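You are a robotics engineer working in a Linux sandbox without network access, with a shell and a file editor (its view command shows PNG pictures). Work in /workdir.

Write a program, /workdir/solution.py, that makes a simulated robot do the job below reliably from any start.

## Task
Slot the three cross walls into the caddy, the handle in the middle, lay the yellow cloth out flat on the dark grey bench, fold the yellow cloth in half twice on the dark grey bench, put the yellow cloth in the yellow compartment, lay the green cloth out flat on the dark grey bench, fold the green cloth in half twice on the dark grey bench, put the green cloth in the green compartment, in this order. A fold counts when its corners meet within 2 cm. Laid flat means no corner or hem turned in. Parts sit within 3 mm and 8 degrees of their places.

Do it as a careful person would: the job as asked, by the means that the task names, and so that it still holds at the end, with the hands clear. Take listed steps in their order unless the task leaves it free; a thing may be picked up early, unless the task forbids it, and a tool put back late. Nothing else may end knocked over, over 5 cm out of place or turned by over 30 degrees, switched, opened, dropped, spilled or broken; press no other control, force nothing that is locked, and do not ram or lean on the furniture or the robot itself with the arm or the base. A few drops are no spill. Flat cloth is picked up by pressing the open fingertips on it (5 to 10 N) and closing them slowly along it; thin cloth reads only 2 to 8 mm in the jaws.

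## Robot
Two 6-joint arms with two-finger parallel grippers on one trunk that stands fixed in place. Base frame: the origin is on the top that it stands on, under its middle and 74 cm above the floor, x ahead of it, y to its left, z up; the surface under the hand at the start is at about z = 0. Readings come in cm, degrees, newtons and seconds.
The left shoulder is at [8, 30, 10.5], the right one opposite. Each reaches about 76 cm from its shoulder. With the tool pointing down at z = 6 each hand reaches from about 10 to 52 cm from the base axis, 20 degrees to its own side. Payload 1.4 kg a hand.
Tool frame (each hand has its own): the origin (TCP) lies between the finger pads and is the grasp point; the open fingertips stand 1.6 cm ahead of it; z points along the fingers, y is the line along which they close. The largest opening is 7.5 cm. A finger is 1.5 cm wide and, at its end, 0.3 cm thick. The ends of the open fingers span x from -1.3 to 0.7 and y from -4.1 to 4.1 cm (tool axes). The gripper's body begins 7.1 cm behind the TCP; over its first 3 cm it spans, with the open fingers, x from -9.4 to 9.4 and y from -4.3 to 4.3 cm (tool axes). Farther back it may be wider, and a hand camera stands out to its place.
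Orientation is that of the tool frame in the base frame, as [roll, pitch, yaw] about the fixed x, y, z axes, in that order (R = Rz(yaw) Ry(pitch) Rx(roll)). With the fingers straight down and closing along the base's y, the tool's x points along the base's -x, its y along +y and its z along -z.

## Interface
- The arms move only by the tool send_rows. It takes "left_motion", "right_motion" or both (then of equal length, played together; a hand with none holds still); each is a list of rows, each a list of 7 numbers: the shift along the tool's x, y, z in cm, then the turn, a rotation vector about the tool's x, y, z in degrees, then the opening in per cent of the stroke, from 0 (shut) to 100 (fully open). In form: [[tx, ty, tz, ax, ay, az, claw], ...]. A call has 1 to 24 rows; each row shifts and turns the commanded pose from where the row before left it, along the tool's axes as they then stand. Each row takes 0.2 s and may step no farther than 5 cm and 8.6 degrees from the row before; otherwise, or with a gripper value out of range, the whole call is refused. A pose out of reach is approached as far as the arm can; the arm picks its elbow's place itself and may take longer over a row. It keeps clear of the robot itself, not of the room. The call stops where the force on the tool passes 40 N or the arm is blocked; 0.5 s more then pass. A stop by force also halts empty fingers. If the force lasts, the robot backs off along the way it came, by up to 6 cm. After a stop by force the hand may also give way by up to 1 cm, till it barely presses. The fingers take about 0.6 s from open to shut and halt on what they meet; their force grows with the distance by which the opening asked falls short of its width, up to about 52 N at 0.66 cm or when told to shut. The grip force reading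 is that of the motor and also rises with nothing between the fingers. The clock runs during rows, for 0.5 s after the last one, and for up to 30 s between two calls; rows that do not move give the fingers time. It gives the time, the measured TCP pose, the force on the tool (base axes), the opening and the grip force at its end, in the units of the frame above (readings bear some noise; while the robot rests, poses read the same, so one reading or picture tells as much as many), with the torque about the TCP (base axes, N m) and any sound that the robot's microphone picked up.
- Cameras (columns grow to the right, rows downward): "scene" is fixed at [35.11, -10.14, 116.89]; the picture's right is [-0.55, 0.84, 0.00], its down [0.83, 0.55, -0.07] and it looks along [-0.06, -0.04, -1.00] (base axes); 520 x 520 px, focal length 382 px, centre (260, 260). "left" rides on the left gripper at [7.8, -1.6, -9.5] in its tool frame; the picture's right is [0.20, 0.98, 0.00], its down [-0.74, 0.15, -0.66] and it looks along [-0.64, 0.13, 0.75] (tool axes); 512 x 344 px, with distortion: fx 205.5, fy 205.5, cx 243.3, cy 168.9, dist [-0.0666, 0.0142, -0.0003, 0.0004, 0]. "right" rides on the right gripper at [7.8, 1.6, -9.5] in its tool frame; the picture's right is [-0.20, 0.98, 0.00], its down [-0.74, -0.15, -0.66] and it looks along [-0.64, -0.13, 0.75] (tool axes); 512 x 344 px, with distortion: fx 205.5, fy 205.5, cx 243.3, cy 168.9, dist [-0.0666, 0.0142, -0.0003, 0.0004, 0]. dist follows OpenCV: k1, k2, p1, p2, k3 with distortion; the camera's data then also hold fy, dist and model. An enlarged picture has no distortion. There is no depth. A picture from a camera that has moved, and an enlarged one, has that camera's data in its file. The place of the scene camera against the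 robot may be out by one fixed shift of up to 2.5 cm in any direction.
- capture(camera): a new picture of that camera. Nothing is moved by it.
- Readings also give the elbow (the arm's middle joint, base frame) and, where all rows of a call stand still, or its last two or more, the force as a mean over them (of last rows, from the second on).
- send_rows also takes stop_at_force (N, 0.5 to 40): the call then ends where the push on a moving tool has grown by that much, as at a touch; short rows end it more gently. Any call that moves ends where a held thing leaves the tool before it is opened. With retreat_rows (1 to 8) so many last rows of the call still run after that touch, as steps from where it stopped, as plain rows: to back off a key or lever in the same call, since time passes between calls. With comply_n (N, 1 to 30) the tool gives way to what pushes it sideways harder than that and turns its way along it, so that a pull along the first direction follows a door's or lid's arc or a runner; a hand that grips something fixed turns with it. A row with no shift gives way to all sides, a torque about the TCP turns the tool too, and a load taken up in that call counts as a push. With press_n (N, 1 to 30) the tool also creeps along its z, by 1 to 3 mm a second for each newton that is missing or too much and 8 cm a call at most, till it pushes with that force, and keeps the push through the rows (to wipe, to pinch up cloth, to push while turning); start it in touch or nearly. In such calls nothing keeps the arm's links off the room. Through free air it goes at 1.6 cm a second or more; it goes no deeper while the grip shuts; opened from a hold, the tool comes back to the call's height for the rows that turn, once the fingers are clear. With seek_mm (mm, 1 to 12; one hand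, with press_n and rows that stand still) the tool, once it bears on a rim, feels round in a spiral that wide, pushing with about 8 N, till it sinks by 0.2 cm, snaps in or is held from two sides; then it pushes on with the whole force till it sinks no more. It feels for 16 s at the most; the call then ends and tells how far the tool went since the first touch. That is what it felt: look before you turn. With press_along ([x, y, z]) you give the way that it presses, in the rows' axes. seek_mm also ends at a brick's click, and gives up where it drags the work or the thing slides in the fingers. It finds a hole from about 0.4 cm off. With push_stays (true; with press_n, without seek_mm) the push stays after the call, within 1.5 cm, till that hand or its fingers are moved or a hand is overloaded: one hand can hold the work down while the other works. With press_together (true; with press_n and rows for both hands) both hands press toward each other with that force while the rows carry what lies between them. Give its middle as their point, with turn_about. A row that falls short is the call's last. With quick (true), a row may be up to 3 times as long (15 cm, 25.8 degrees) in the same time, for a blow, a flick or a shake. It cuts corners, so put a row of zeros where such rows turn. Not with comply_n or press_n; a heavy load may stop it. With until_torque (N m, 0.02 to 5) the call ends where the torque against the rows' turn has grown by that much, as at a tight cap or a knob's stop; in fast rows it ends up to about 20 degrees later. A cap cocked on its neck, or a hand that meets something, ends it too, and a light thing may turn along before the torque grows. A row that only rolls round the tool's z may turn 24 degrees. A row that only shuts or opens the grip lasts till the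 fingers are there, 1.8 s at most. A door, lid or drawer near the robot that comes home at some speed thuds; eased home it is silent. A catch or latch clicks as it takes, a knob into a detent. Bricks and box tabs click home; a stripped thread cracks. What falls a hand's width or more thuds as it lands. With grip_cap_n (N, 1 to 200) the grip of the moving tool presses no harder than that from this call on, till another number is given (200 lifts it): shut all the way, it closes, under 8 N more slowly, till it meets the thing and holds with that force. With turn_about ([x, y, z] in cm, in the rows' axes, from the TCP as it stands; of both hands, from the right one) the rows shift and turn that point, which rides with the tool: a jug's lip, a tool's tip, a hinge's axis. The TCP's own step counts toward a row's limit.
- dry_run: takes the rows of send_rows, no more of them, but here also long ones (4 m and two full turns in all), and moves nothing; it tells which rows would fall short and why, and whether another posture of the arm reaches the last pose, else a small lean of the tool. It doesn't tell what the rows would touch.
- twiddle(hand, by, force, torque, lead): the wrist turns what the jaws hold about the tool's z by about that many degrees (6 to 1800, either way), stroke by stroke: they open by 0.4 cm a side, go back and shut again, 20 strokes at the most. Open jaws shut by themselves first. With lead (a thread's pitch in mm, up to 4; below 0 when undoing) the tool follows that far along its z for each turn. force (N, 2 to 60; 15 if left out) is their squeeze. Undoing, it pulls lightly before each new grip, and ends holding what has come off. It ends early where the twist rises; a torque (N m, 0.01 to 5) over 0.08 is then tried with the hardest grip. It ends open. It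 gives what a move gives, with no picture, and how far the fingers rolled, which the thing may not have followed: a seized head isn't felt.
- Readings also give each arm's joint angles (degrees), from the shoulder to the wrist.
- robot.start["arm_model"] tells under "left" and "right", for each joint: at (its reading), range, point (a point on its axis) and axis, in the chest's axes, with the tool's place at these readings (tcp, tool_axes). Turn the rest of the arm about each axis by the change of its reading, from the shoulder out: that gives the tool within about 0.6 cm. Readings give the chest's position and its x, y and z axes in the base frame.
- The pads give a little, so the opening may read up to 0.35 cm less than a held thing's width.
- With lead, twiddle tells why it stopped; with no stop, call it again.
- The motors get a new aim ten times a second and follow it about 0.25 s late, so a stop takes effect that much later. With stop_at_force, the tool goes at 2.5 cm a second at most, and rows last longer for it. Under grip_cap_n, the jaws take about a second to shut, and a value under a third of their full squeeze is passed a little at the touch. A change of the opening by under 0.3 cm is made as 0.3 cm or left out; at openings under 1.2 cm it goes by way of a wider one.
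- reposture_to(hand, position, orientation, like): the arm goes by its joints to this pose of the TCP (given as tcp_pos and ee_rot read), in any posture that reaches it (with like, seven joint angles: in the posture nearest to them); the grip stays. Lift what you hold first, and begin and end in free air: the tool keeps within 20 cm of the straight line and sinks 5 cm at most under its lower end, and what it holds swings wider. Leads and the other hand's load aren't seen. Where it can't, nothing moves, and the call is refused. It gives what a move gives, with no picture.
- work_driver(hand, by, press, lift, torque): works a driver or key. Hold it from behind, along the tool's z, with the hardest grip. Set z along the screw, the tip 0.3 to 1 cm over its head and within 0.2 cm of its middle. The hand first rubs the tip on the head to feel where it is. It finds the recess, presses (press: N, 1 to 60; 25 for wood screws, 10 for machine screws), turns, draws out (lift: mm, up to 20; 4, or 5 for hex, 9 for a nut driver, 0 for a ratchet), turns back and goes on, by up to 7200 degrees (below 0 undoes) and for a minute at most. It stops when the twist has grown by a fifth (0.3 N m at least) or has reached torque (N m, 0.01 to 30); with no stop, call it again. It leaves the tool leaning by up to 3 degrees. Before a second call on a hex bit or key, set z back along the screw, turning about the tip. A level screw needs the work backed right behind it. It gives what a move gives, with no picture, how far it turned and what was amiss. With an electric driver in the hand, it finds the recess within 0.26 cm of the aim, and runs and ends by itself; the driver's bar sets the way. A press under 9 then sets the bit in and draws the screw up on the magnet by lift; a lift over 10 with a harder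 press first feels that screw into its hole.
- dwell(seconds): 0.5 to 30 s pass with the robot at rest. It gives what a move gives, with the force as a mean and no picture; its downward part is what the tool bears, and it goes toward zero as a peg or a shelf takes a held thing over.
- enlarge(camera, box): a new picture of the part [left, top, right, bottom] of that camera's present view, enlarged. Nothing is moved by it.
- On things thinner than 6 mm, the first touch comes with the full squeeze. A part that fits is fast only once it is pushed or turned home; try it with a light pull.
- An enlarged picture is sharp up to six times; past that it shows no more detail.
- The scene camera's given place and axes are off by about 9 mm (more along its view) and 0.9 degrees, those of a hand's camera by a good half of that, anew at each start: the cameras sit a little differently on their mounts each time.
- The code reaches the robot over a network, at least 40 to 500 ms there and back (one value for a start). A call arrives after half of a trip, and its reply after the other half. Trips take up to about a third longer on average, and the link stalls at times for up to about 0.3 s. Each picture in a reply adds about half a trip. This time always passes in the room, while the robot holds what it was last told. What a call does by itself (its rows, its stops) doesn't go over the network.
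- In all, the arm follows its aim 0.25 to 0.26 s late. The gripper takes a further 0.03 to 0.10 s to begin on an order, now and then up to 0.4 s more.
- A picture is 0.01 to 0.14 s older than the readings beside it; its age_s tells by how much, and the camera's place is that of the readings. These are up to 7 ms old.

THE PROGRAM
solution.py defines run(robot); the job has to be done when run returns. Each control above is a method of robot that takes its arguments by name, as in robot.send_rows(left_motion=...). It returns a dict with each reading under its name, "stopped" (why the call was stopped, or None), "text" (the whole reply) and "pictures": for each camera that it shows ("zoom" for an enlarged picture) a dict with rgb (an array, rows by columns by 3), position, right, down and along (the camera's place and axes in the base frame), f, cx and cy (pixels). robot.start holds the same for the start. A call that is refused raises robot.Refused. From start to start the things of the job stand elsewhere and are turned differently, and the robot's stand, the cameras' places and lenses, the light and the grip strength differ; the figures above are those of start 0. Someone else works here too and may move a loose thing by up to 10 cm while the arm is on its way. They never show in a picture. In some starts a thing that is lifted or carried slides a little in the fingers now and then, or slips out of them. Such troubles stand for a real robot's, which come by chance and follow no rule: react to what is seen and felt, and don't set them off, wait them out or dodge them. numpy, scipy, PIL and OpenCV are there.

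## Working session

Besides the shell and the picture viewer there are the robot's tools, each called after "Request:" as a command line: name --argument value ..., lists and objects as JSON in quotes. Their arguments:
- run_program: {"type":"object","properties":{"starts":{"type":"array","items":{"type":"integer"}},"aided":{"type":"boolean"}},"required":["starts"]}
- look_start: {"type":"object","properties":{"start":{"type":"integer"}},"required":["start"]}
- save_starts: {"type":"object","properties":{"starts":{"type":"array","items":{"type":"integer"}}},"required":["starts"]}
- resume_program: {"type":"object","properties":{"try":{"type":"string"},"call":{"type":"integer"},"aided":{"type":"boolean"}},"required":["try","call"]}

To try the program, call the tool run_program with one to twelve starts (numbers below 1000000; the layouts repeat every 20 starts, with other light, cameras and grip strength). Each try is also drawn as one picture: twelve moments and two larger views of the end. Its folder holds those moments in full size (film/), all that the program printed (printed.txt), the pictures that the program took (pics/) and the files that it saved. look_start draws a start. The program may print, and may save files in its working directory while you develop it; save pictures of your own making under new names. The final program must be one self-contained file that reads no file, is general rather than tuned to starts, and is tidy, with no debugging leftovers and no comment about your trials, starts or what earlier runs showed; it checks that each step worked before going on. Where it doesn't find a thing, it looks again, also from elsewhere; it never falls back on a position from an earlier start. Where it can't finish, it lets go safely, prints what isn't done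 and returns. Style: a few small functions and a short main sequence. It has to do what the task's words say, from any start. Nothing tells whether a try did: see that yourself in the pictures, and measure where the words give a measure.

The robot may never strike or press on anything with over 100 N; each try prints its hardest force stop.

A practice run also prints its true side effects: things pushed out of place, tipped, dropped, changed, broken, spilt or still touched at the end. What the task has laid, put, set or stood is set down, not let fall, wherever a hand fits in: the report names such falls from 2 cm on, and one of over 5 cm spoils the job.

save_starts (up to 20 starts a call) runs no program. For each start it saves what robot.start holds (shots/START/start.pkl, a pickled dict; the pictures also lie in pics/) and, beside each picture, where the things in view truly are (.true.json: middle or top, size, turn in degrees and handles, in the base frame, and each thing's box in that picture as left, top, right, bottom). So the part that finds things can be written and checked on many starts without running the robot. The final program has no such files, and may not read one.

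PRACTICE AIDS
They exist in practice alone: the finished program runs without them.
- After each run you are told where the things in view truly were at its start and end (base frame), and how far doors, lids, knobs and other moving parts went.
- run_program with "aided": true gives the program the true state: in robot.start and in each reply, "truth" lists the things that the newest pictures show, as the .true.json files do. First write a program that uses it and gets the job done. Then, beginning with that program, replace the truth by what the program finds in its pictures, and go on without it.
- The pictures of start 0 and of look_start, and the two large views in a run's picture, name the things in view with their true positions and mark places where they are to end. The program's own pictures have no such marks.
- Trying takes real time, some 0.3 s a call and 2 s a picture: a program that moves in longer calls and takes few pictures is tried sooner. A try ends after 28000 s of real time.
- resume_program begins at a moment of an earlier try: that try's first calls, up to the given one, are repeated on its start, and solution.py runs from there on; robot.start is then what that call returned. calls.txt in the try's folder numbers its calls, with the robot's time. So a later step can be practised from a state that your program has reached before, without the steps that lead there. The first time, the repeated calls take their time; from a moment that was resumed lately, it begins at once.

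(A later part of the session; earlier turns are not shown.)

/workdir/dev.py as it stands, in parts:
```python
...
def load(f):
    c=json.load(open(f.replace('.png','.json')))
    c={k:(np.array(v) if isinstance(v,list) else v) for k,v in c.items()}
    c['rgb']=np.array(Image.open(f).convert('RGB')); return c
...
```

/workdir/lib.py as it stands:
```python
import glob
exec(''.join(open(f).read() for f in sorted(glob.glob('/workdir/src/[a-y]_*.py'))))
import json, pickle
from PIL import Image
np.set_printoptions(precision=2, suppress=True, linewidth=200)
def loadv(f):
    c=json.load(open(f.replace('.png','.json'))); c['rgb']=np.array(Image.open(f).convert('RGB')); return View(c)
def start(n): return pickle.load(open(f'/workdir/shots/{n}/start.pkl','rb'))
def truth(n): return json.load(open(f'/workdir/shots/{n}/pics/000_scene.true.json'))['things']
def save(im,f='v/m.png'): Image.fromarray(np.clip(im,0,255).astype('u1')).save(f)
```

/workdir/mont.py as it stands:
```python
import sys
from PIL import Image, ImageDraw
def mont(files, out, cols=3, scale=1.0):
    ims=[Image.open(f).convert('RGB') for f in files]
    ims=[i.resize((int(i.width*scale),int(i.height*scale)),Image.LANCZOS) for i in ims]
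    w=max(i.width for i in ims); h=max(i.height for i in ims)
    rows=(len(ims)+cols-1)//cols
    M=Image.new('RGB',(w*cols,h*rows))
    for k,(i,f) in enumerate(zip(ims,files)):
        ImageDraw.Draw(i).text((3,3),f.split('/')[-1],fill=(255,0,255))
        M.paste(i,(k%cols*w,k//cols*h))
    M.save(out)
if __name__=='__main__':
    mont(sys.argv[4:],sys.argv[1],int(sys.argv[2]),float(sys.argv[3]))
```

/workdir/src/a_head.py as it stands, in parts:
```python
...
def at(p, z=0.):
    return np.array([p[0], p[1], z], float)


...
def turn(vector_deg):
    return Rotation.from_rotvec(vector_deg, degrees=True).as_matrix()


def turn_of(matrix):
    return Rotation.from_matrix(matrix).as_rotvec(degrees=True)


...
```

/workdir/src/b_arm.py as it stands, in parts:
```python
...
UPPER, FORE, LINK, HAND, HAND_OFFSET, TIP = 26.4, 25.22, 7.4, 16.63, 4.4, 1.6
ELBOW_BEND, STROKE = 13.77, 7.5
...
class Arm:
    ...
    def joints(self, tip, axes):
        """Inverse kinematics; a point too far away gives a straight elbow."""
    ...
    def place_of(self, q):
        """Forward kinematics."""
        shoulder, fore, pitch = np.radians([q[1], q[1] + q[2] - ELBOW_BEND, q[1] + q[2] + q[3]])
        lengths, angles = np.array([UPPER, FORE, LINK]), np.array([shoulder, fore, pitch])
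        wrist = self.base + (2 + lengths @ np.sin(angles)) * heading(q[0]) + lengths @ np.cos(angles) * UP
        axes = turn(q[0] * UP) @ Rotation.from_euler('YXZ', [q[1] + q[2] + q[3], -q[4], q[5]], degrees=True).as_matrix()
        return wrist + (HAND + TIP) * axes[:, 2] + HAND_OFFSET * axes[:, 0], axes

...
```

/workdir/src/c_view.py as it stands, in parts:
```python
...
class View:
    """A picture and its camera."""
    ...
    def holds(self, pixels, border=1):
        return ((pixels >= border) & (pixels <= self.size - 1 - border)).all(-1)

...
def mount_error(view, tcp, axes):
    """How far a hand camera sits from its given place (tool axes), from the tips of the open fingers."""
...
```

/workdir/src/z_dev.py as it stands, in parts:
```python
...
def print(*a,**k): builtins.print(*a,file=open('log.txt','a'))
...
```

Request:
run_program --starts '[1,5,6,10]' --aided true

```text
start 1: the program ran to its end; ended at 149 s after 74 calls; force stops 0; side effects: none; picture: runs/013_start1/film.png
truly, at the start (base frame, cm): end wall middle [19.2, -18.5, 2.3], turned 155.0 degrees; handle wall middle [20.5, -15.6, 3.6], turned 155.0 degrees; end wall middle [21.9, -12.7, 2.3], turned 155.0 degrees; yellow cloth middle [38.9, -61.6, 0.0], its own corners [[54.2, -75.4, 0.1], [52.8, -47.3, 0.1], [24.5, -48.3, 0.1], [25.8, -76.4, 0.1]], 100% lying open; dark grey bench top [18.5, -29.0, 0.0], turned 90.0 degrees; yellow compartment top [40.4, 5.5, 0.5], turned 90.0 degrees; green cloth middle [13.1, -65.6, 0.1], its own corners [[29.8, -77.7, 0.1], [25.4, -49.9, 0.2], [-2.7, -53.9, 0.1], [1.7, -81.7, 0.1]], 100% lying open; green compartment top [21.6, 5.5, 0.5], turned 90.0 degrees; wall rest middle [20.5, -15.6, 0.8], turned 65.0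 degrees; cloth caddy middle [31.0, 5.5, 2.0], turned 90.0 degrees
truly, at the end (base frame, cm): end wall middle [19.2, -18.5, 2.3], turned 155.0 degrees; handle wall middle [20.5, -15.6, 3.6], turned 155.0 degrees; end wall middle [21.9, -12.7, 2.3], turned 155.0 degrees; yellow cloth middle [38.9, -61.6, 0.0], its own corners [[54.2, -75.4, 0.1], [52.8, -47.3, 0.1], [24.5, -48.3, 0.1], [25.8, -76.4, 0.1]], 100% lying open; dark grey bench top [18.5, -29.0, 0.0], turned 90.0 degrees; yellow compartment top [40.4, 5.5, 0.5], turned 90.0 degrees; green cloth middle [13.1, -65.6, 0.1], its own corners [[29.8, -77.7, 0.1], [25.4, -49.9, 0.2], [-2.7, -53.9, 0.1], [1.7, -81.7, 0.1]], 100% lying open; green compartment top [21.6, 5.5, 0.5], turned 90.0 degrees; wall rest middle [20.5, -15.6, 0.8], turned 65.0 degrees; cloth caddy middle [31.0, 5.5, 2.0], turned 90.0 degrees

start 5: the program ran to its end; ended at 141 s after 74 calls; force stops 0; side effects: none; picture: runs/013_start5/film.png
truly, at the start (base frame, cm): end wall middle [32.7, -21.4, 2.3], turned -143.0 degrees; handle wall middle [30.7, -18.9, 3.6], turned -143.0 degrees; end wall middle [28.8, -16.3, 2.3], turned -143.0 degrees; yellow cloth middle [34.2, -58.8, 0.0], its own corners [[49.8, -72.3, 0.1], [47.8, -44.3, 0.1], [19.5, -45.8, 0.1], [21.5, -73.8, 0.1]], 100% lying open; dark grey bench top [13.5, -29.0, 0.0], turned 90.0 degrees; yellow compartment top [35.4, 5.5, 0.5], turned 90.0 degrees; green cloth middle [7.6, -63.2, 0.1], its own corners [[24.2, -75.3, 0.1], [19.9, -47.5, 0.2], [-8.2, -51.5, 0.1], [-3.8, -79.3, 0.1]], 100% lying open; green compartment top [16.6, 5.5, 0.5], turned 90.0 degrees; wall rest middle [30.7, -18.9, 0.8], turned 127.0 degrees; cloth caddy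 middle [26.0, 5.5, 2.0], turned 90.0 degrees
truly, at the end (base frame, cm): end wall middle [32.7, -21.4, 2.3], turned -143.0 degrees; handle wall middle [30.7, -18.9, 3.6], turned -143.0 degrees; end wall middle [28.8, -16.3, 2.3], turned -143.0 degrees; yellow cloth middle [34.2, -58.8, 0.0], its own corners [[49.8, -72.3, 0.1], [47.8, -44.3, 0.1], [19.5, -45.8, 0.1], [21.5, -73.8, 0.1]], 100% lying open; dark grey bench top [13.5, -29.0, 0.0], turned 90.0 degrees; yellow compartment top [35.4, 5.5, 0.5], turned 90.0 degrees; green cloth middle [7.6, -63.2, 0.1], its own corners [[24.2, -75.3, 0.1], [19.9, -47.5, 0.2], [-8.2, -51.5, 0.1], [-3.8, -79.3, 0.1]], 100% lying open; green compartment top [16.6, 5.5, 0.5], turned 90.0 degrees; wall rest middle [30.7, -18.9, 0.8], turned 127.0 degrees; cloth caddy middle [26.0, 5.5, 2.0], turned 90.0 degrees

start 6: the program ran to its end; ended at 138 s after 74 calls; force stops 0; side effects: none; picture: runs/013_start6/film.png
truly, at the start (base frame, cm): end wall middle [26.0, -22.8, 2.3], turned 165.0 degrees; handle wall middle [26.8, -19.7, 3.6], turned 165.0 degrees; end wall middle [27.6, -16.6, 2.3], turned 165.0 degrees; yellow cloth middle [35.5, -66.4, 0.0], its own corners [[47.2, -83.4, 0.1], [52.4, -55.7, 0.1], [24.5, -50.1, 0.1], [19.4, -77.7, 0.1]], 100% lying open; dark grey bench top [13.5, -29.0, 0.0], turned 90.0 degrees; yellow compartment top [35.4, 5.5, 0.5], turned 90.0 degrees; green cloth middle [9.3, -65.5, 0.1], its own corners [[21.0, -82.5, 0.1], [26.2, -54.8, 0.1], [-1.6, -49.2, 0.1], [-6.8, -76.8, 0.1]], 100% lying open; green compartment top [16.6, 5.5, 0.5], turned 90.0 degrees; wall rest middle [26.8, -19.7, 0.8], turned 75.0 degrees; cloth caddy middle [26.0, 5.5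, 2.0], turned 90.0 degrees
truly, at the end (base frame, cm): end wall middle [26.0, -22.8, 2.3], turned 165.0 degrees; handle wall middle [26.8, -19.7, 3.6], turned 165.0 degrees; end wall middle [27.6, -16.6, 2.3], turned 165.0 degrees; yellow cloth middle [35.5, -66.4, 0.0], its own corners [[47.2, -83.4, 0.1], [52.4, -55.7, 0.1], [24.5, -50.1, 0.1], [19.4, -77.7, 0.1]], 100% lying open; dark grey bench top [13.5, -29.0, 0.0], turned 90.0 degrees; yellow compartment top [35.4, 5.5, 0.5], turned 90.0 degrees; green cloth middle [9.3, -65.5, 0.1], its own corners [[21.0, -82.5, 0.1], [26.2, -54.8, 0.1], [-1.6, -49.2, 0.1], [-6.8, -76.8, 0.1]], 100% lying open; green compartment top [16.6, 5.5, 0.5], turned 90.0 degrees; wall rest middle [26.8, -19.7, 0.8], turned 75.0 degrees; cloth caddy middle [26.0, 5.5, 2.0], turned 90.0 degrees

start 10: the program ran to its end; ended at 137 s after 74 calls; force stops 0; side effects: none; picture: runs/013_start10/film.png
truly, at the start (base frame, cm): end wall middle [29.4, -23.1, 2.3], turned 174.0 degrees; handle wall middle [29.7, -19.9, 3.6], turned 174.0 degrees; end wall middle [30.1, -16.8, 2.3], turned 174.0 degrees; yellow cloth middle [39.0, -66.0, 0.0], its own corners [[52.2, -81.9, 0.1], [53.2, -54.0, -3.0], [26.7, -50.7, 0.1], [24.0, -78.7, 0.3]], 100% lying open; dark grey bench top [13.5, -29.0, 0.0], turned 90.0 degrees; yellow compartment top [35.4, 5.5, 0.5], turned 90.0 degrees; green cloth middle [12.1, -60.5, 0.1], its own corners [[24.0, -77.3, 0.2], [28.8, -49.6, 0.1], [1.0, -44.3, 0.1], [-3.8, -72.0, 0.1]], 100% lying open; green compartment top [16.6, 5.5, 0.5], turned 90.0 degrees; wall rest middle [29.7, -19.9, 0.8], turned 84.0 degrees; cloth caddy middle [26.0, 5.5, 2.0], turned 90.0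 degrees
truly, at the end (base frame, cm): end wall middle [29.4, -23.1, 2.3], turned 174.0 degrees; handle wall middle [29.7, -19.9, 3.6], turned 174.0 degrees; end wall middle [30.1, -16.8, 2.3], turned 174.0 degrees; yellow cloth middle [39.0, -66.0, 0.0], its own corners [[52.2, -81.9, 0.1], [53.2, -54.0, -3.0], [26.7, -50.7, 0.1], [24.0, -78.7, 0.3]], 100% lying open; dark grey bench top [13.5, -29.0, 0.0], turned 90.0 degrees; yellow compartment top [35.4, 5.5, 0.5], turned 90.0 degrees; green cloth middle [12.1, -60.5, 0.1], its own corners [[24.0, -77.3, 0.2], [28.8, -49.6, 0.1], [1.0, -44.3, 0.1], [-3.8, -72.0, 0.1]], 100% lying open; green compartment top [16.6, 5.5, 0.5], turned 90.0 degrees; wall rest middle [29.7, -19.9, 0.8], turned 84.0 degrees; cloth caddy middle [26.0, 5.5, 2.0], turned 90.0 degrees
```

```bash
cd /workdir; ls runs/013_start5; cat runs/013_*/log.txt; python3 mont.py v/m.png 3 1 $(ls runs/013_start5/pics/*{right,left}.png | sort | awk 'NR>2 && NR%4==0' | head -6)
```

```text
cal.pkl
calls.txt
film
film.png
pics
printed.txt
solution.pycat: 'runs/013_*/log.txt': No such file or directory
```

View /workdir/v/m.png

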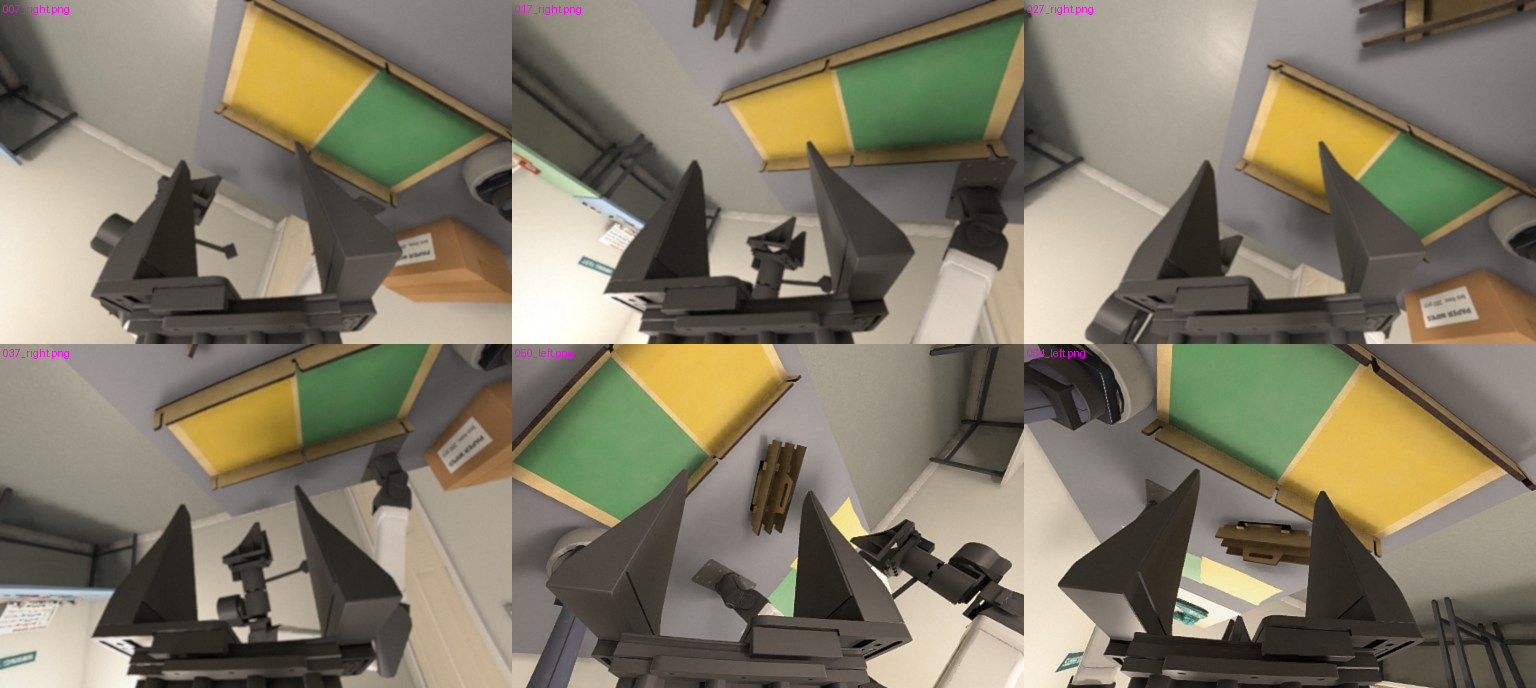

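```bash
cd /workdir; cat > src/d_fit.py <<'E'


# ---------------------------------------------------------------- finding the plywood parts

BENCH, WOOD, LIT_WOOD, CUT, YELLOW, GREEN, HIDDEN = range(7)
COLOURS = np.array([[120, 117, 125], [140, 110, 55], [220, 180, 105], [62, 44, 38], [220, 178, 50], [85, 145, 85], [0, 0, 0.]])
CONTRAST = np.array([[.25, .25, .25], [1, -1, 0], [.5, .5, -1]]).T
PITCH = 18.8


class Body:
    """A thing made of boxes (x, y and z range, and what its x, y and z faces show)."""

    def __init__(self, boxes, origin=(0, 0, 0), axes=np.eye(3)):
        self.boxes, self.origin, self.axes = boxes, np.array(origin, float), axes
        spans = np.sort(np.array([box[:3] for box in boxes], float))
        self.low, self.high, self.faces = spans[..., 0], spans[..., 1], np.array([box[3] for box in boxes])

    def placed(self, origin, axes):
        return Body(self.boxes, origin, axes)

    def point(self, *local):
        return self.origin + self.axes @ np.array(local, float)

    def cast(self, origin, rays):
        """How far each ray goes to this body, and what it meets there."""
        start, rays = (origin - self.origin) @ self.axes, (rays @ self.axes)[:, None] + 1e-9
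        a, b = (self.low - start) / rays, (self.high - start) / rays
        near = np.minimum(a, b)
        depth = np.where((near.max(-1) < np.maximum(a, b).min(-1)) & (near.max(-1) > 0), near.max(-1), np.inf)
        box, each = depth.argmin(1), np.arange(len(depth))
        return depth[each, box], self.faces[box, near[each, box].argmax(-1)]

    def edges(self, step):
        """Points along all box edges, and the edges' directions."""
        points, ways = [], []
        for low, high in zip(self.low, self.high):
            for k in range(3):
                count = int(round((high[k] - low[k]) / step))
                spans = [(low[i], high[i]) if high[i] - low[i] > .05 else (high[i],) for i in range(3)]
                spans[k] = low[k] + (np.arange(count) + .5) / max(count, 1) * (high[k] - low[k])
                grid = np.stack(np.meshgrid(*spans), -1).reshape(-1, 3)
                points.append(grid)
                ways.append(np.tile(np.eye(3)[k], (len(grid), 1)))
        return self.origin + np.concatenate(points) @ self.axes.T, np.concatenate(ways) @ self.axes.T


UPRIGHT = (CUT, WOOD, CUT)
CADDY = Body([((-20.2, 20.2), (-9.2, 9.2), (0, .5), (CUT, WOOD, LIT_WOOD)),
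              ((.35, 18.5), (-9.1, 9.1), (.5, .52), (YELLOW,) * 3), ((-18.5, -.35), (-9.1, 9.1), (.5, .52), (GREEN,) * 3)]
             + [(x, (side * 9.2, side * 9.7), z, UPRIGHT) for side in (-1, 1)
                for x, z in [((-20.2, 20.2), (0, 1.5))] + [((end * a, end * b), (1.5, 4)) for end in (-1, 1)
                                                           for a, b in ((.3, PITCH - .3), (PITCH + .3, 20.2))]])
END_WALL = Body([((-9.1, 9.1), (-.25, .25), (0, 1), UPRIGHT), ((-10.1, 10.1), (-.25, .25), (1, 3.5), UPRIGHT)])
HANDLE_WALL = Body(END_WALL.boxes + [((-3.45, 3.45), (-.25, .25), (5.3, 6.2), (HIDDEN, WOOD, CUT)),
                                     ((-4.2, 4.2), (-.25, .25), (3.5, 4.4), (HIDDEN, WOOD, CUT))]
                   + [((side * 2.6, side * 3.7), (-.25, .25), (4.4, 5.3), (HIDDEN, WOOD, HIDDEN)) for side in (-1, 1)])


def outline(view, body, others, step):
    """The edge points of `body` that show: points, pixels, normals in the picture and the change of colour there."""
    points, ways = body.edges(step)
    pixels = view.pixels(points)
    along = view.pixels(points + .05 * ways) - pixels
    normals = along[:, ::-1] * [1, -1] / (np.linalg.norm(along, axis=1, keepdims=True) + 1e-9)
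    depth = (points - view.origin) @ view.axes[:, 2]
    keep = view.holds(pixels, 3) & (depth > 2)
    points, pixels, normals, depth = points[keep], pixels[keep], normals[keep], depth[keep]
    seen, near = [], []
    for side in (-.3, .3):
        rays = view.rays(pixels + side * normals)
        ranges, faces = np.array([b.cast(view.origin, rays) for b in (body, *others)]).transpose(1, 0, 2)
        near.append(ranges.min(0))
        seen.append(np.where(np.isinf(near[-1]), BENCH, faces[ranges.argmin(0), np.arange(len(rays))]).astype(int))
    keep = (seen[0] != seen[1]) & (np.maximum(*seen) < HIDDEN) & (abs(np.minimum(*near) - depth) < .25)
    before, after = COLOURS[seen[0][keep]], COLOURS[seen[1][keep]]
    change = (after - before) @ CONTRAST / (before + after).mean(1, keepdims=True) * 2
    return points[keep], pixels[keep], normals[keep], change


def edge_strength(view, pixels, normals, change, offsets, blur):
    """How well the picture shows each expected edge at each offset along its normal."""
    image = view.rgb.astype(np.float32)
    spots = (pixels[:, None] + offsets[:, None] * normals[:, None]).astype(np.float32)
    profiles = cv2.remap(cv2.GaussianBlur(image, (0, 0), .5), spots[..., 0], spots[..., 1], cv2.INTER_CUBIC,
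                         borderMode=cv2.BORDER_REPLICATE)
    spacing = offsets[1] - offsets[0]
    light = ndimage.gaussian_filter1d(profiles.mean(-1), 6 * blur / spacing, axis=1) + 10
    slope = ndimage.gaussian_filter1d(profiles, blur / spacing, axis=1, order=1) @ CONTRAST / (light[..., None] * spacing)
    size = np.linalg.norm(change, axis=1)
    match = np.einsum('nlk,nk->nl', slope, change / size[:, None])
    match -= .5 * np.sqrt(np.maximum((slope ** 2).sum(-1) - match ** 2, 0))
    return np.tanh(np.maximum(match, 0) * 2.5 * (blur + 1) / size[:, None])


def freedoms(pivot, shifts=(), turns=()):
    """Ways in which a body may be off, one usual error each: rows of (turn in radians, shift of the base's origin)."""
    return np.array([np.r_[0, 0, 0, shift] for shift in shifts]
                    + [np.r_[np.radians(t), np.cross(pivot, np.radians(t))] for t in turns])


def fit(view, body, ways, others=(), step=.6):
    """Move `body` in the given ways till its edges lie on those in the picture.

    Gives the body, the share of its edges that were found, and the information matrix of the ways.
    """
    rng, amounts, spread = np.random.default_rng(0), np.zeros(len(ways)), np.eye(len(ways))
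    for blur in (5, 2.5, 1.2, .8, .8):
        points, pixels, normals, change = outline(view, body, others, step * (2 if blur > 2 else 1))
        if len(points) < 12:
            return body, 0., np.zeros_like(spread)
        motion = np.cross(ways[:, None, :3], points) + ways[:, None, 3:]
        slopes = ((view.pixels(points + .01 * motion) - pixels) * normals).sum(-1) / .01
        offsets = np.arange(-24, 24.1) * blur / 2
        strength, each = edge_strength(view, pixels, normals, change, offsets, blur), np.arange(len(points))
        move = np.zeros(len(ways))
        if blur > 1:
            wide = ndimage.gaussian_filter1d(strength, 1.5, axis=1)
            wide[:, [0, -1]] = 0
            spread = np.linalg.inv(np.eye(len(ways)) / 2 + slopes @ slopes.T / len(points) / (6 * blur) ** 2)
            for _ in range(10):
                tries = rng.multivariate_normal(move, spread, 500)
                score = wide[each, np.clip(np.rint(tries @ slopes * 2 / blur) + 24, 0, 48).astype(int)].mean(1)
                elite = tries[np.argsort(-score + .003 * ((tries + amounts) ** 2).sum(1))[:40]]
                move, spread = elite.mean(0), .8 * np.cov(elite.T) + .2 * spread
        for width in (2 * blur, 1.3 * blur, blur):
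            pull = strength ** 3 * np.exp(-.5 * ((offsets - (move @ slopes)[:, None]) / (2 * width)) ** 2)
            peak = np.clip(pull.argmax(1), 3, 45)[:, None] + np.arange(-3, 4)
            mass = strength[each[:, None], peak] ** 4 + 1e-12
            found = (mass * offsets[peak]).sum(1) / mass.sum(1)
            weight = np.minimum(strength[each, peak[:, 3]] * 2, 1) ** 2 / (1 + ((found - move @ slopes) / width) ** 2) ** 2
            information = (slopes * weight) @ slopes.T / (2 * blur ** 2)
            move = np.linalg.solve(information + np.eye(len(ways)), (slopes * weight) @ found / (2 * blur ** 2) - amounts)
        amounts += move
        twist = move @ ways
        rotation, middle = Rotation.from_rotvec(twist[:3]).as_matrix(), points.mean(0)
        body = body.placed(middle + np.cross(twist[:3], middle) + twist[3:] + rotation @ (body.origin - middle),
                           rotation @ body.axes)
    return body, float(weight.mean()), information
E
cat >> lib.py <<'E'
def overlay(v,bodies,scale=1,others=()):
    im=cv2.resize(v.rgb,None,fx=scale,fy=scale,interpolation=cv2.INTER_CUBIC)
    for b in bodies:
        for u in outline(v,b,[o for o in (*bodies,*others) if o is not b],.3)[1]:
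            x,y=((u+.5)*scale-.5).round().astype(int); im[y,x]=(255,0,255)
            if scale>1: im[y:y+2,x:x+2]=(255,0,255)
    return im
def grid(ims,cols,f=1):
    ims=list(ims)+[0*ims[0]]*(-len(ims)%cols)
    return cv2.resize(np.vstack([np.hstack(ims[i:i+cols]) for i in range(0,len(ims),cols)]),None,fx=f,fy=f,interpolation=cv2.INTER_AREA)
def rot(e): return Rotation.from_euler('xyz',e,degrees=True).as_matrix()
E
cat > t4.py <<'E'
from lib import *
import time
out={}
for n in (1,5,6,10):
    s=start(n); cad=[t for t in truth(n) if t['name']=='cloth caddy'][0]['centre']
    D=pickle.load(open(f'runs/013_start{n}/cal.pkl','rb')); ims=[]; out[n]=[]
    for h,pic,r,lead in D:
        fix=mount_error(View(s['pictures'][h]),np.array(s[h+'_tcp_pos']),rot(s[h+'_ee_rot']))
        v=View(pic); R=rot(r[h+'_ee_rot']); v.origin+=R@fix
        b=CADDY.placed(at(cad),np.eye(3)); t=time.time()
        ways=freedoms(v.origin,1.2*np.eye(3),3*np.eye(3))
        b2,q,info=fit(v,b,ways)
        # true tool pose
        T=b.axes@b2.axes.T; tip=np.array(r[h+'_tcp_pos'])+TIP*R[:,2]; tt=b.origin+T@(tip-b2.origin)
        if n==5: print(h[0],'q %.2f'%q,tt-tip,turn_of(T),'%.2f'%(time.time()-t))
        out[n].append((h,tip,R,tt,T@R,q,np.array(r[h+'_joint angles']),lead))
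        ims.append(overlay(v,[b2]))
    print(n,np.array([o[5] for o in out[n]]))
    if n==5: save(grid(ims[::4][:6],3))
pickle.dump(out,open('calfit.pkl','wb'))
E
python3 t4.py
```

```text
Traceback (most recent call last):
  File "/workdir/t4.py", line 9, in <module>
    v=View(pic); R=rot(r[h+'_ee_rot']); v.origin+=R@fix
                       ~^^^^^^^^^^^^^
KeyError: 'right_ee_rot'
```

View /workdir/v/m.png

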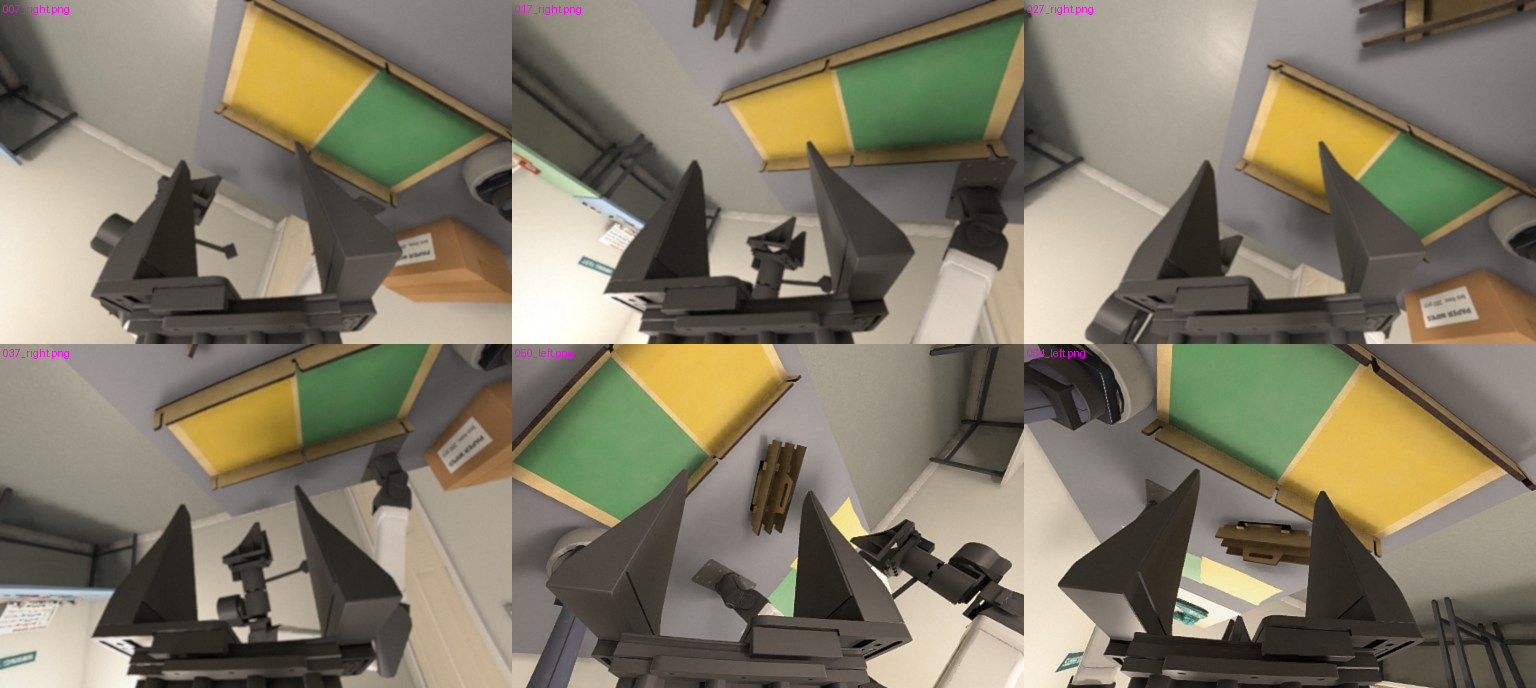

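```bash
cd /workdir; cat > t4.py <<'E'
from lib import *
import time
out={}
M={}
for h in ('right','left'):
    O=[];Rs=[]
    for n in range(20):
        s=start(n); v=View(s['pictures'][h]); R=rot(s[h+'_ee_rot']); O.append((v.origin-s[h+'_tcp_pos'])@R); Rs.append(R.T@v.axes)
    M[h]=np.mean(O,0),Rotation.from_matrix(Rs).mean().as_matrix(); print(M[h][0].round(3).tolist(),np.std(O,0),turn_of(M[h][1]).round(2).tolist())
for n in (1,5,6,10):
    s=start(n); cad=[t for t in truth(n) if t['name']=='cloth caddy'][0]['centre']
    D=pickle.load(open(f'runs/013_start{n}/cal.pkl','rb')); ims=[]; out[n]=[]
    for h,pic,r,lead in D:
        v0=View(s['pictures'][h]); R0=v0.axes@M[h][1].T
        fix=mount_error(v0,v0.origin-R0@M[h][0],R0)
        v=View(pic); R=v.axes@M[h][1].T; tip=v.origin-R@M[h][0]+TIP*R[:,2]; v.origin+=R@fix
        b=CADDY.placed(at(cad),np.eye(3)); t=time.time()
        ways=freedoms(v.origin,1.2*np.eye(3),3*np.eye(3))
        b2,q,info=fit(v,b,ways)
        # true tool pose
        T=b.axes@b2.axes.T; tt=b.origin+T@(tip-b2.origin)
        if n==5: print(h[0],'q %.2f'%q,tt-tip,turn_of(T),'%.2f'%(time.time()-t))
        out[n].append((h,tip,R,tt,T@R,q,lead))
        ims.append(overlay(v,[b2]))
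    print(n,np.array([o[5] for o in out[n]]))
    if n==5: save(grid(ims[::4][:6],3))
pickle.dump(out,open('calfit.pkl','wb'))
E
python3 t4.py
```

```text
[7.779, 1.621, -9.427] [0.03 0.03 0.02] [-29.5, -36.26, 96.82]
[7.779, -1.632, -9.511] [0.07 0.05 0.03] [-34.35, -27.98, 74.69]
1 [0.52 0.6  0.58 0.56 0.58 0.63 0.63 0.65 0.65 0.64 0.54 0.54 0.56 0.61 0.65 0.65 0.44 0.61 0.62 0.58 0.6  0.57 0.61 0.61 0.66 0.46 0.64 0.56 0.51 0.49 0.62 0.51]
r q 0.42 [ 0.36 -0.55 -0.71] [-3.1   0.24  0.4 ] 0.23
r q 0.59 [ 0.6  -0.62 -0.62] [-3.36 -0.21  1.04] 0.22
r q 0.52 [ 0.31 -0.45 -0.3 ] [-2.97  0.28  1.71] 0.33
r q 0.55 [ 0.58 -0.54 -0.54] [-3.33 -0.25  1.65] 0.25
r q 0.53 [ 0.74 -0.67 -0.22] [-4.46 -0.55  1.18] 0.19
r q 0.54 [ 0.49 -0.57  0.01] [-4.3  -0.83  1.58] 0.21
r q 0.57 [ 0.12 -0.41 -0.39] [-3.23  0.48  0.94] 0.20
r q 0.55 [ 0.86 -0.64 -0.07] [-4.41 -1.32  1.31] 0.25
r q 0.47 [ 0.71 -0.61 -0.43] [-3.11 -0.47  1.82] 0.20
r q 0.47 [ 0.44 -0.38 -0.44] [-3.25  0.39  1.84] 0.29
r q 0.50 [ 0.16 -0.33 -0.59] [-2.74  0.4   1.09] 0.26
r q 0.46 [ 0.84 -0.81 -0.34] [-3.82 -1.01  1.15] 0.23
r q 0.56 [ 0.47 -0.41 -0.85] [-3.26 -0.17  0.99] 0.18
r q 0.57 [ 0.23 -0.34 -0.53] [-3.03 -0.03  1.16] 0.19
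r q 0.61 [ 0.59 -0.59 -0.72] [-2.75  0.4   1.26] 0.20
r q 0.56 [ 0.67 -0.72 -0.28] [-3.55 -0.49  1.4 ] 0.21
l q 0.66 [-0.25 -0.84 -0.13] [ 0.64 -1.99 -0.38] 0.16
l q 0.51 [-0.65 -0.73  0.03] [-0.74 -1.03 -0.58] 0.18
l q 0.52 [-0.17 -0.5   0.29] [-0.92 -1.56 -0.69] 0.19
l q 0.64 [-0.13 -0.21  0.08] [ 0.7  -2.67 -0.42] 0.19
l q 0.70 [-0.41 -0.63  0.19] [-1.26 -1.26 -0.4 ] 0.18
l q 0.63 [-0.07 -0.47 -0.19] [-1.23 -2.6  -0.54] 0.30
l q 0.67 [-0.34 -0.41  0.3 ] [-0.78 -2.46 -0.65] 0.30
l q 0.40 [-0.28 -0.55  0.16] [-0.55 -1.1  -0.47] 0.27
l q 0.41 [-0.47 -0.97  0.33] [-0.17 -1.16 -0.86] 0.32
l q 0.65 [ 0.07 -0.41  0.18] [-0.68 -2.08 -0.75] 0.23
l q 0.52 [0.03 0.16 0.28] [-0.29 -2.29 -0.63] 0.32
l q 0.65 [-0.13 -0.64 -0.12] [ 0.   -1.99 -0.38] 0.26
l q 0.66 [-0.27 -0.65  0.25] [-0.82 -1.9  -0.74] 0.24
l q 0.64 [ 0.01 -0.08  0.47] [-0.4  -2.23 -0.54] 0.31
l q 0.47 [ 0.21 -0.02  0.32] [-0.52 -1.54 -0.33] 0.28
l q 0.65 [-0.07 -0.74  0.2 ] [ 0.72 -1.78  0.07] 0.18
5 [0.42 0.59 0.52 0.55 0.53 0.54 0.57 0.55 0.47 0.47 0.5  0.46 0.56 0.57 0.61 0.56 0.66 0.51 0.52 0.64 0.7  0.63 0.67 0.4  0.41 0.65 0.52 0.65 0.66 0.64 0.47 0.65]
6 [0.5  0.59 0.58 0.61 0.59 0.62 0.63 0.58 0.52 0.55 0.53 0.63 0.67 0.65 0.61 0.59 0.54 0.42 0.44 0.52 0.51 0.38 0.48 0.48 0.39 0.38 0.5  0.37 0.53 0.52 0.46 0.41]
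10 [0.39 0.45 0.46 0.45 0.48 0.48 0.48 0.46 0.42 0.38 0.43 0.43 0.49 0.49 0.48 0.49 0.52 0.32 0.35 0.43 0.39 0.31 0.38 0.38 0.28 0.26 0.4  0.33 0.5  0.41 0.39 0.4 ]
```

View /workdir/v/m.png

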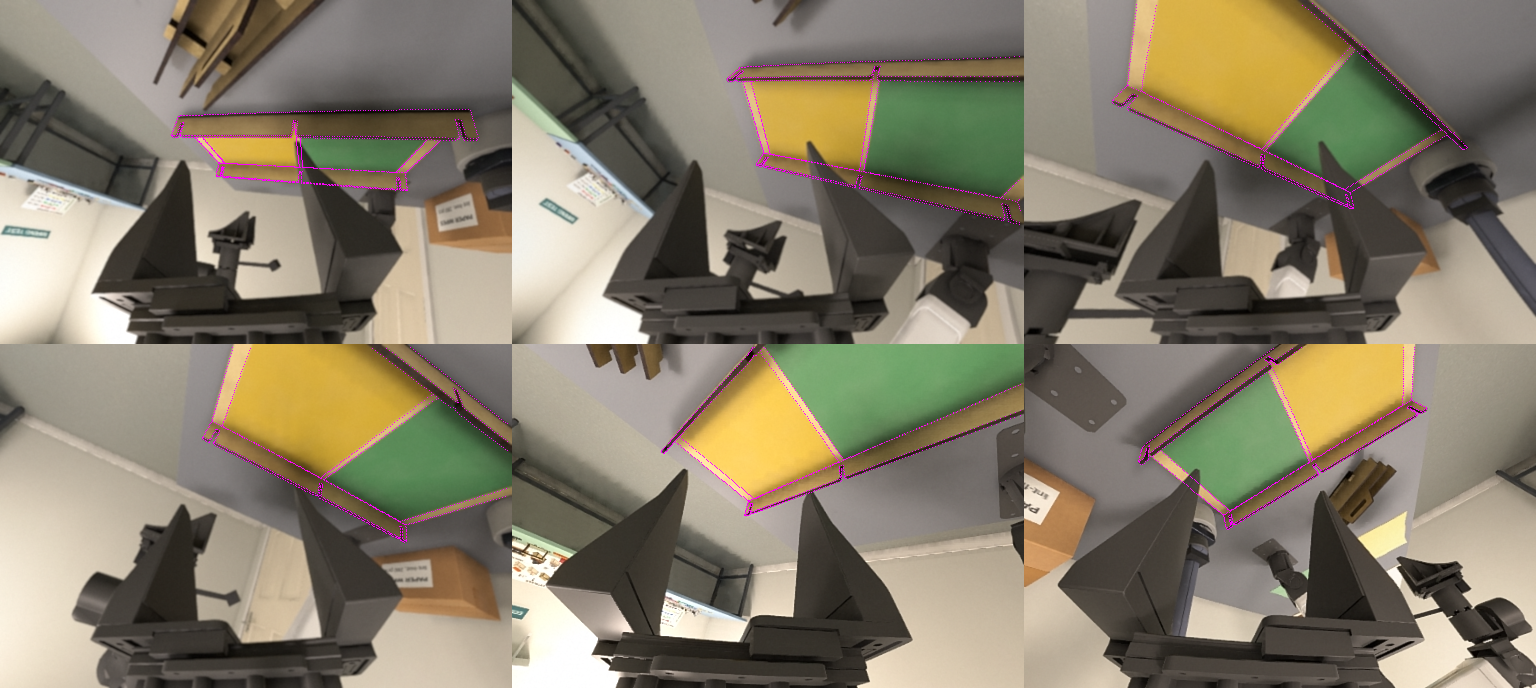

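```bash
cd /workdir; cat > t5.py <<'E'
from lib import *
out=pickle.load(open('calfit.pkl','rb'))
class Ar(Arm):
    def __init__(s,name): s.name=name; s.base=np.array([6., 30. if name == 'left' else -30., 10.5])
for n in out:
    for h in ('right','left'):
        a=Ar(h); D=[o for o in out[n] if o[0]==h]
        Q=np.array([a.joints(o[1],o[2]) for o in D]); dq=np.array([a.joints(o[3],o[4]) for o in D])-Q
        print(n,h,'mean',dq.mean(0),'std',dq.std(0))
        if n==5 and h=='right':
            for q,d,o in zip(Q,dq,D): print('   ',q.round(0),d,np.sign(o[6]))
        def res(x,k):
            r=[]
            for q,o in zip(Q,D):
                d=x[:6].copy()
                if k>=2:
                    s=np.radians([q[1], q[1] + q[2] - ELBOW_BEND, q[1] + q[2] + q[3]]); l=np.sin(s)
                    d[1]+=x[12]*(l[0]+.6*l[1]+.2*l[2]); d[2]+=x[13]*(l[1]+.3*l[2]); d[3]+=x[14]*l[2]
                if k>=3: d+=x[15:21]*np.sign(o[6])
                p,R=a.place_of(q+d)
                if k>=1: p=p+R@x[6:9]; R=R@turn(x[9:12])
                r.append(np.r_[(p-o[3]),.3*turn_of(R@o[4].T)])
            return np.r_[np.ravel(r),.02*x]
        for k in range(4):
            f=optimize.least_squares(res,np.zeros(21),args=(k,)); r=f.fun[:-21].reshape(-1,6)
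            print('  ',k,'rms',np.sqrt((r**2).mean(0))/[1,1,1,.3,.3,.3],f.x[:[6,12,15,21][k]] if k in (1,3) else '')
E
python3 t5.py
```

```text
1 right mean [ 0.06 -1.37  2.27 -1.27  0.05  3.9 ] std [0.4  0.29 0.67 0.5  0.23 0.35]
   0 rms [0.15 0.12 0.18 0.21 0.37 0.17] 
   1 rms [0.11 0.08 0.14 0.18 0.34 0.18] [-0.11 -0.62  1.72 -1.25  0.43  1.83  0.06  0.3  -0.29  0.32  0.14  1.81]
   2 rms [0.11 0.07 0.11 0.17 0.27 0.17] 
   3 rms [0.09 0.06 0.1  0.23 0.23 0.14] [-0.13 -1.51  3.43 -1.8   0.47  1.84  0.02  0.26 -0.37  0.25  0.25  1.82  0.59 -0.96  0.06 -0.09 -0.04 -0.16 -0.02 -0.13 -0.11]
1 left mean [-0.8   0.66 -0.34  0.86  1.73  3.5 ] std [0.41 0.58 0.74 0.44 0.42 0.32]
   0 rms [0.17 0.16 0.12 0.45 0.27 0.21] 
   1 rms [0.16 0.13 0.14 0.39 0.2  0.21] [-0.68  0.74 -0.85  1.39  1.59  1.85  0.    0.07  0.22 -0.22 -0.12  1.85]
   2 rms [0.13 0.13 0.13 0.4  0.25 0.21] 
   3 rms [0.1  0.09 0.11 0.35 0.24 0.17] [-0.68  0.88 -0.76  1.08  1.63  1.84  0.02  0.05  0.13 -0.29 -0.19  1.83  0.08 -0.13  0.87 -0.23 -0.1   0.09  0.02 -0.   -0.07]
5 right mean [-0.09  1.98 -1.68  2.06 -1.93 -2.11] std [0.46 0.41 1.13 0.81 0.38 0.52]
    [ 30. -27. 121.  56.  14. -53.] [ 0.24  1.71 -0.12  0.49 -2.16 -1.39] [ 1. -1.  1. -1.  1. -1.]
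    [ 52.  21.  50.  84.  -4. -68.] [-0.46  1.6  -1.1   1.82 -1.46 -2.29] [ 1.  1. -1.  1. -1. -1.]
    [ 33.  36.  52.  85.  16. -67.] [ 0.28  3.08 -4.6   3.82 -2.17 -1.74] [-1.  1. -1.  1.  1.  1.]
    [ 53.  27.  54.  84.  -1. -57.] [-0.22  2.13 -1.96  2.27 -1.68 -2.35] [ 1. -1. -1.  1. -1.  1.]
    [ 59.   4.  84.  69. -21. -32.] [-0.44  1.82 -1.09  1.77 -1.98 -2.74] [ 1. -1.  1. -1. -1.  1.]
    [ 58.   6.  73.  84. -15. -17.] [ 0.35  1.89 -1.63  2.37 -2.53 -2.07] [-1.  1. -1.  1.  1.  1.]
    [ 30.  24.  47.  84.   7. -62.] [ 0.43  2.18 -2.89  2.88 -2.12 -1.52] [-1.  1. -1.  1.  1. -1.]
    [ 69.   2.  81.  80. -23. -12.] [-0.43  1.67 -0.86  1.7  -2.24 -2.7 ] [ 1. -1.  1.  1. -1.  1.]
    [ 56.  30.  57.  84.   8. -76.] [-0.39  2.47 -2.92  3.06 -1.85 -2.48] [-1.  1. -1.  1.  1. -1.]
    [ 48.  29.  49.  86. -10. -71.] [-0.19  2.13 -2.22  2.29 -1.28 -2.5 ] [-1.  1. -1.  1. -1.  1.]
    [ 25.  -4.  99.  68.  24. -65.] [ 0.63  1.61 -0.84  1.21 -2.1  -1.19] [-1. -1.  1. -1.  1. -1.]
    [ 61. -19. 107.  71. -12. -10.] [-0.83  1.4  -0.02  0.84 -1.92 -2.85] [ 1. -1.  1.  1. -1.  1.]
    [ 44.  23.  64.  67.  15. -76.] [-0.01  2.44 -2.54  2.75 -1.79 -2.02] [-1.  1. -1.  1.  1. -1.]
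    [ 30.  12.  66.  85.  24. -47.] [ 0.67  1.83 -1.77  1.94 -2.41 -1.28] [-1. -1.  1.  1.  1.  1.]
    [  45.   10.   69.   85.   12. -101.] [-0.78  1.99 -1.33  2.04 -1.11 -2.44] [ 1. -1.  1.  1. -1. -1.]
    [ 53.   3.  78.  84.  -2. -32.] [-0.33  1.63 -0.94  1.72 -2.06 -2.27] [ 1. -1.  1. -1. -1.  1.]
   0 rms [0.16 0.19 0.2  0.33 0.32 0.2 ] 
   1 rms [0.17 0.15 0.17 0.28 0.3  0.19] [-0.21  0.89 -0.38  1.79 -1.79 -1.13 -0.22 -0.32  0.19  0.06  0.07 -1.11]
   2 rms [0.15 0.15 0.13 0.29 0.32 0.17] 
   3 rms [0.14 0.11 0.13 0.28 0.28 0.15] [-0.2   1.94 -3.95  2.41 -1.84 -1.11 -0.12 -0.19  0.26  0.16 -0.12 -1.1  -0.4   2.31  0.08 -0.18 -0.04  0.09  0.08 -0.06 -0.14]
5 left mean [-1.34 -0.9   0.82 -1.38  1.02 -0.62] std [1.03 0.96 0.94 0.82 0.85 0.98]
   0 rms [0.23 0.27 0.19 0.77 0.64 0.28] 
   1 rms [0.19 0.17 0.18 0.5  0.47 0.32] [-1.07 -0.5   1.94 -2.69  0.86 -0.09 -0.03 -0.17 -0.69 -0.37 -0.66 -0.08]
   2 rms [0.16 0.19 0.16 0.52 0.38 0.3 ] 
   3 rms [0.17 0.15 0.14 0.53 0.37 0.23] [-1.13 -1.49  3.79 -3.2   0.89 -0.14 -0.   -0.12 -0.78 -0.28 -0.61 -0.13  1.05 -1.38  0.69 -0.19 -0.24 -0.16 -0.06 -0.06 -0.03]
6 right mean [-1.86  2.12 -1.76  3.28  1.43 -3.56] std [0.59 0.86 1.64 1.14 0.32 0.53]
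   0 rms [0.18 0.22 0.18 0.32 0.48 0.2 ] 
   1 rms [0.14 0.17 0.15 0.27 0.23 0.19] [-1.21  0.78 -0.13  2.6   0.56 -1.42 -0.08 -0.4   0.23 -0.72 -0.39 -1.39]
   2 rms [0.12 0.17 0.13 0.28 0.21 0.18] 
   3 rms [0.11 0.12 0.12 0.24 0.15 0.17] [-1.24  1.57 -1.85  2.8   0.58 -1.44 -0.04 -0.33  0.18 -0.57 -0.55 -1.42 -0.38  1.1   0.2  -0.26 -0.03  0.04  0.08 -0.13 -0.14]
6 left mean [-0.77  1.14 -0.93  1.05  1.89  1.63] std [0.52 0.83 1.07 0.84 0.64 0.37]
   0 rms [0.17 0.17 0.18 0.8  0.37 0.27] 
   1 rms [0.16 0.17 0.2  0.62 0.25 0.27] [-0.59  1.19 -1.08  1.29  1.77  0.98 -0.05  0.05  0.11 -0.37 -0.4   0.98]
   2 rms [0.15 0.18 0.2  0.62 0.28 0.28] 
   3 rms [0.1  0.14 0.18 0.58 0.31 0.24] [-0.62  1.05 -0.72  0.93  1.79  0.96 -0.03  0.08 -0.09 -0.44 -0.47  0.95  0.23  0.05  0.46 -0.26 -0.17 -0.03 -0.14  0.04  0.01]
10 right mean [-0.8   1.77 -0.87  2.5  -1.18 -1.35] std [0.52 0.69 1.57 0.97 0.36 0.42]
   0 rms [0.16 0.23 0.22 0.34 0.23 0.2 ] 
   1 rms [0.15 0.19 0.19 0.31 0.25 0.21] [-0.79  0.71  0.17  2.26 -1.02 -0.67 -0.13 -0.26  0.26 -0.11  0.3  -0.65]
   2 rms [0.13 0.19 0.18 0.33 0.21 0.2 ] 
   3 rms [0.13 0.14 0.16 0.29 0.19 0.13] [-0.82  1.47 -1.8   2.51 -1.03 -0.67 -0.06 -0.17  0.25 -0.01  0.15 -0.65 -0.3   1.2   0.23 -0.27 -0.07  0.04  0.1  -0.15 -0.15]
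10 left mean [-1.74 -1.19  0.86 -1.63  0.89  0.57] std [0.95 0.99 1.14 0.9  0.53 0.94]
   0 rms [0.25 0.3  0.23 0.59 0.61 0.26] 
   1 rms [0.22 0.2  0.22 0.56 0.53 0.36] [-1.32 -0.72  1.73 -2.84  0.46  0.57  0.02 -0.17 -0.65 -0.28 -0.08  0.59]
   2 rms [0.18 0.23 0.17 0.57 0.42 0.32] 
   3 rms [0.18 0.19 0.15 0.6  0.36 0.25] [-1.43 -2.08  3.13 -3.17  0.57  0.49  0.04 -0.1  -0.61 -0.13 -0.05  0.5   1.36 -1.1   0.92 -0.19 -0.25 -0.22 -0.06 -0.24 -0.04]
```

```bash
cd /workdir; cat > t6.py <<'E'
from lib import *
out=pickle.load(open('calfit.pkl','rb'))
class Ar(Arm):
    def __init__(s,name): s.name=name; s.base=np.array([6., 30. if name == 'left' else -30., 10.5])
MO=np.array([7.779,1.621,-9.427]); MR=turn([-29.5, -36.26, 96.82])
ims=[]
for n in out:
    a=Ar('right'); D=[o for o in out[n] if o[0]=='right']; s=start(n)
    Q=np.array([a.joints(o[1],o[2]) for o in D])
    def res(x):
        r=[]
        for q,o in zip(Q,D):
            p,R=a.place_of(q+x); r.append(np.r_[(p-o[3]),.3*turn_of(R@o[4].T)])
        return np.r_[np.ravel(r),.02*x]
    x=optimize.least_squares(res,np.zeros(6)).x
    v0=View(s['pictures']['right']); R0=v0.axes@MR.T; fix=mount_error(v0,v0.origin-R0@MO,R0)
    f=sorted(glob.glob(f'runs/012_start{n}/pics/*_right.png'))[1]
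    v=loadv(f); R=v.axes@MR.T; tip=v.origin-R@MO+TIP*R[:,2]; q=a.joints(tip,R); p,R2=a.place_of(q+x)
    print(n,x,q,tip,p-tip,turn_of(R2@R.T))
    v.origin=p-TIP*R2[:,2]+R2@(MO+fix); v.axes=R2@MR
    im=v.rgb.copy()
    for t in truth(n):
        if 'own_corners' in t:
            C=np.array(t['own_corners'])
            P=np.concatenate([np.linspace(C[i],C[(i+1)%4],30) for i in range(4)]); P[:,2]=.1
            for u in v.pixels(P):
                if abs(u).max()<1000: cv2.circle(im,(int(u[0]),int(u[1])),1,(255,0,0),-1)
    ims.append(im)
save(grid(ims,2))
E
python3 t6.py
```

```text
1 [-0.03 -0.96  1.62 -0.88  0.22  3.79] [-105.3    11.34  112.39   56.63    0.21   21.44] [  0.59 -56.14   2.17] [ 0.4   0.23 -0.2 ] [-0.24 -0.14 -3.82]
5 [-0.08  1.45 -0.83  1.58 -1.92 -2.17] [-110.95    6.08  118.86   55.66   -0.12  -29.78] [ -4.74 -51.83   2.06] [-0.62  0.59 -0.07] [2.76 0.93 2.15]
6 [-1.59  1.48 -0.67  2.6   1.18 -3.27] [-97.12   0.36 124.69  54.91   0.14 -42.47] [  0.31 -51.9    2.11] [-0.29  0.93 -0.18] [ 3.17 -1.72  1.65]
10 [-0.72  1.32 -0.15  2.08 -1.2  -1.31] [-106.69   32.07   82.33   65.71    0.08   83.94] [ -1.36 -69.86   2.59] [-0.53  1.31 -0.84] [3.46 0.15 0.62]
```

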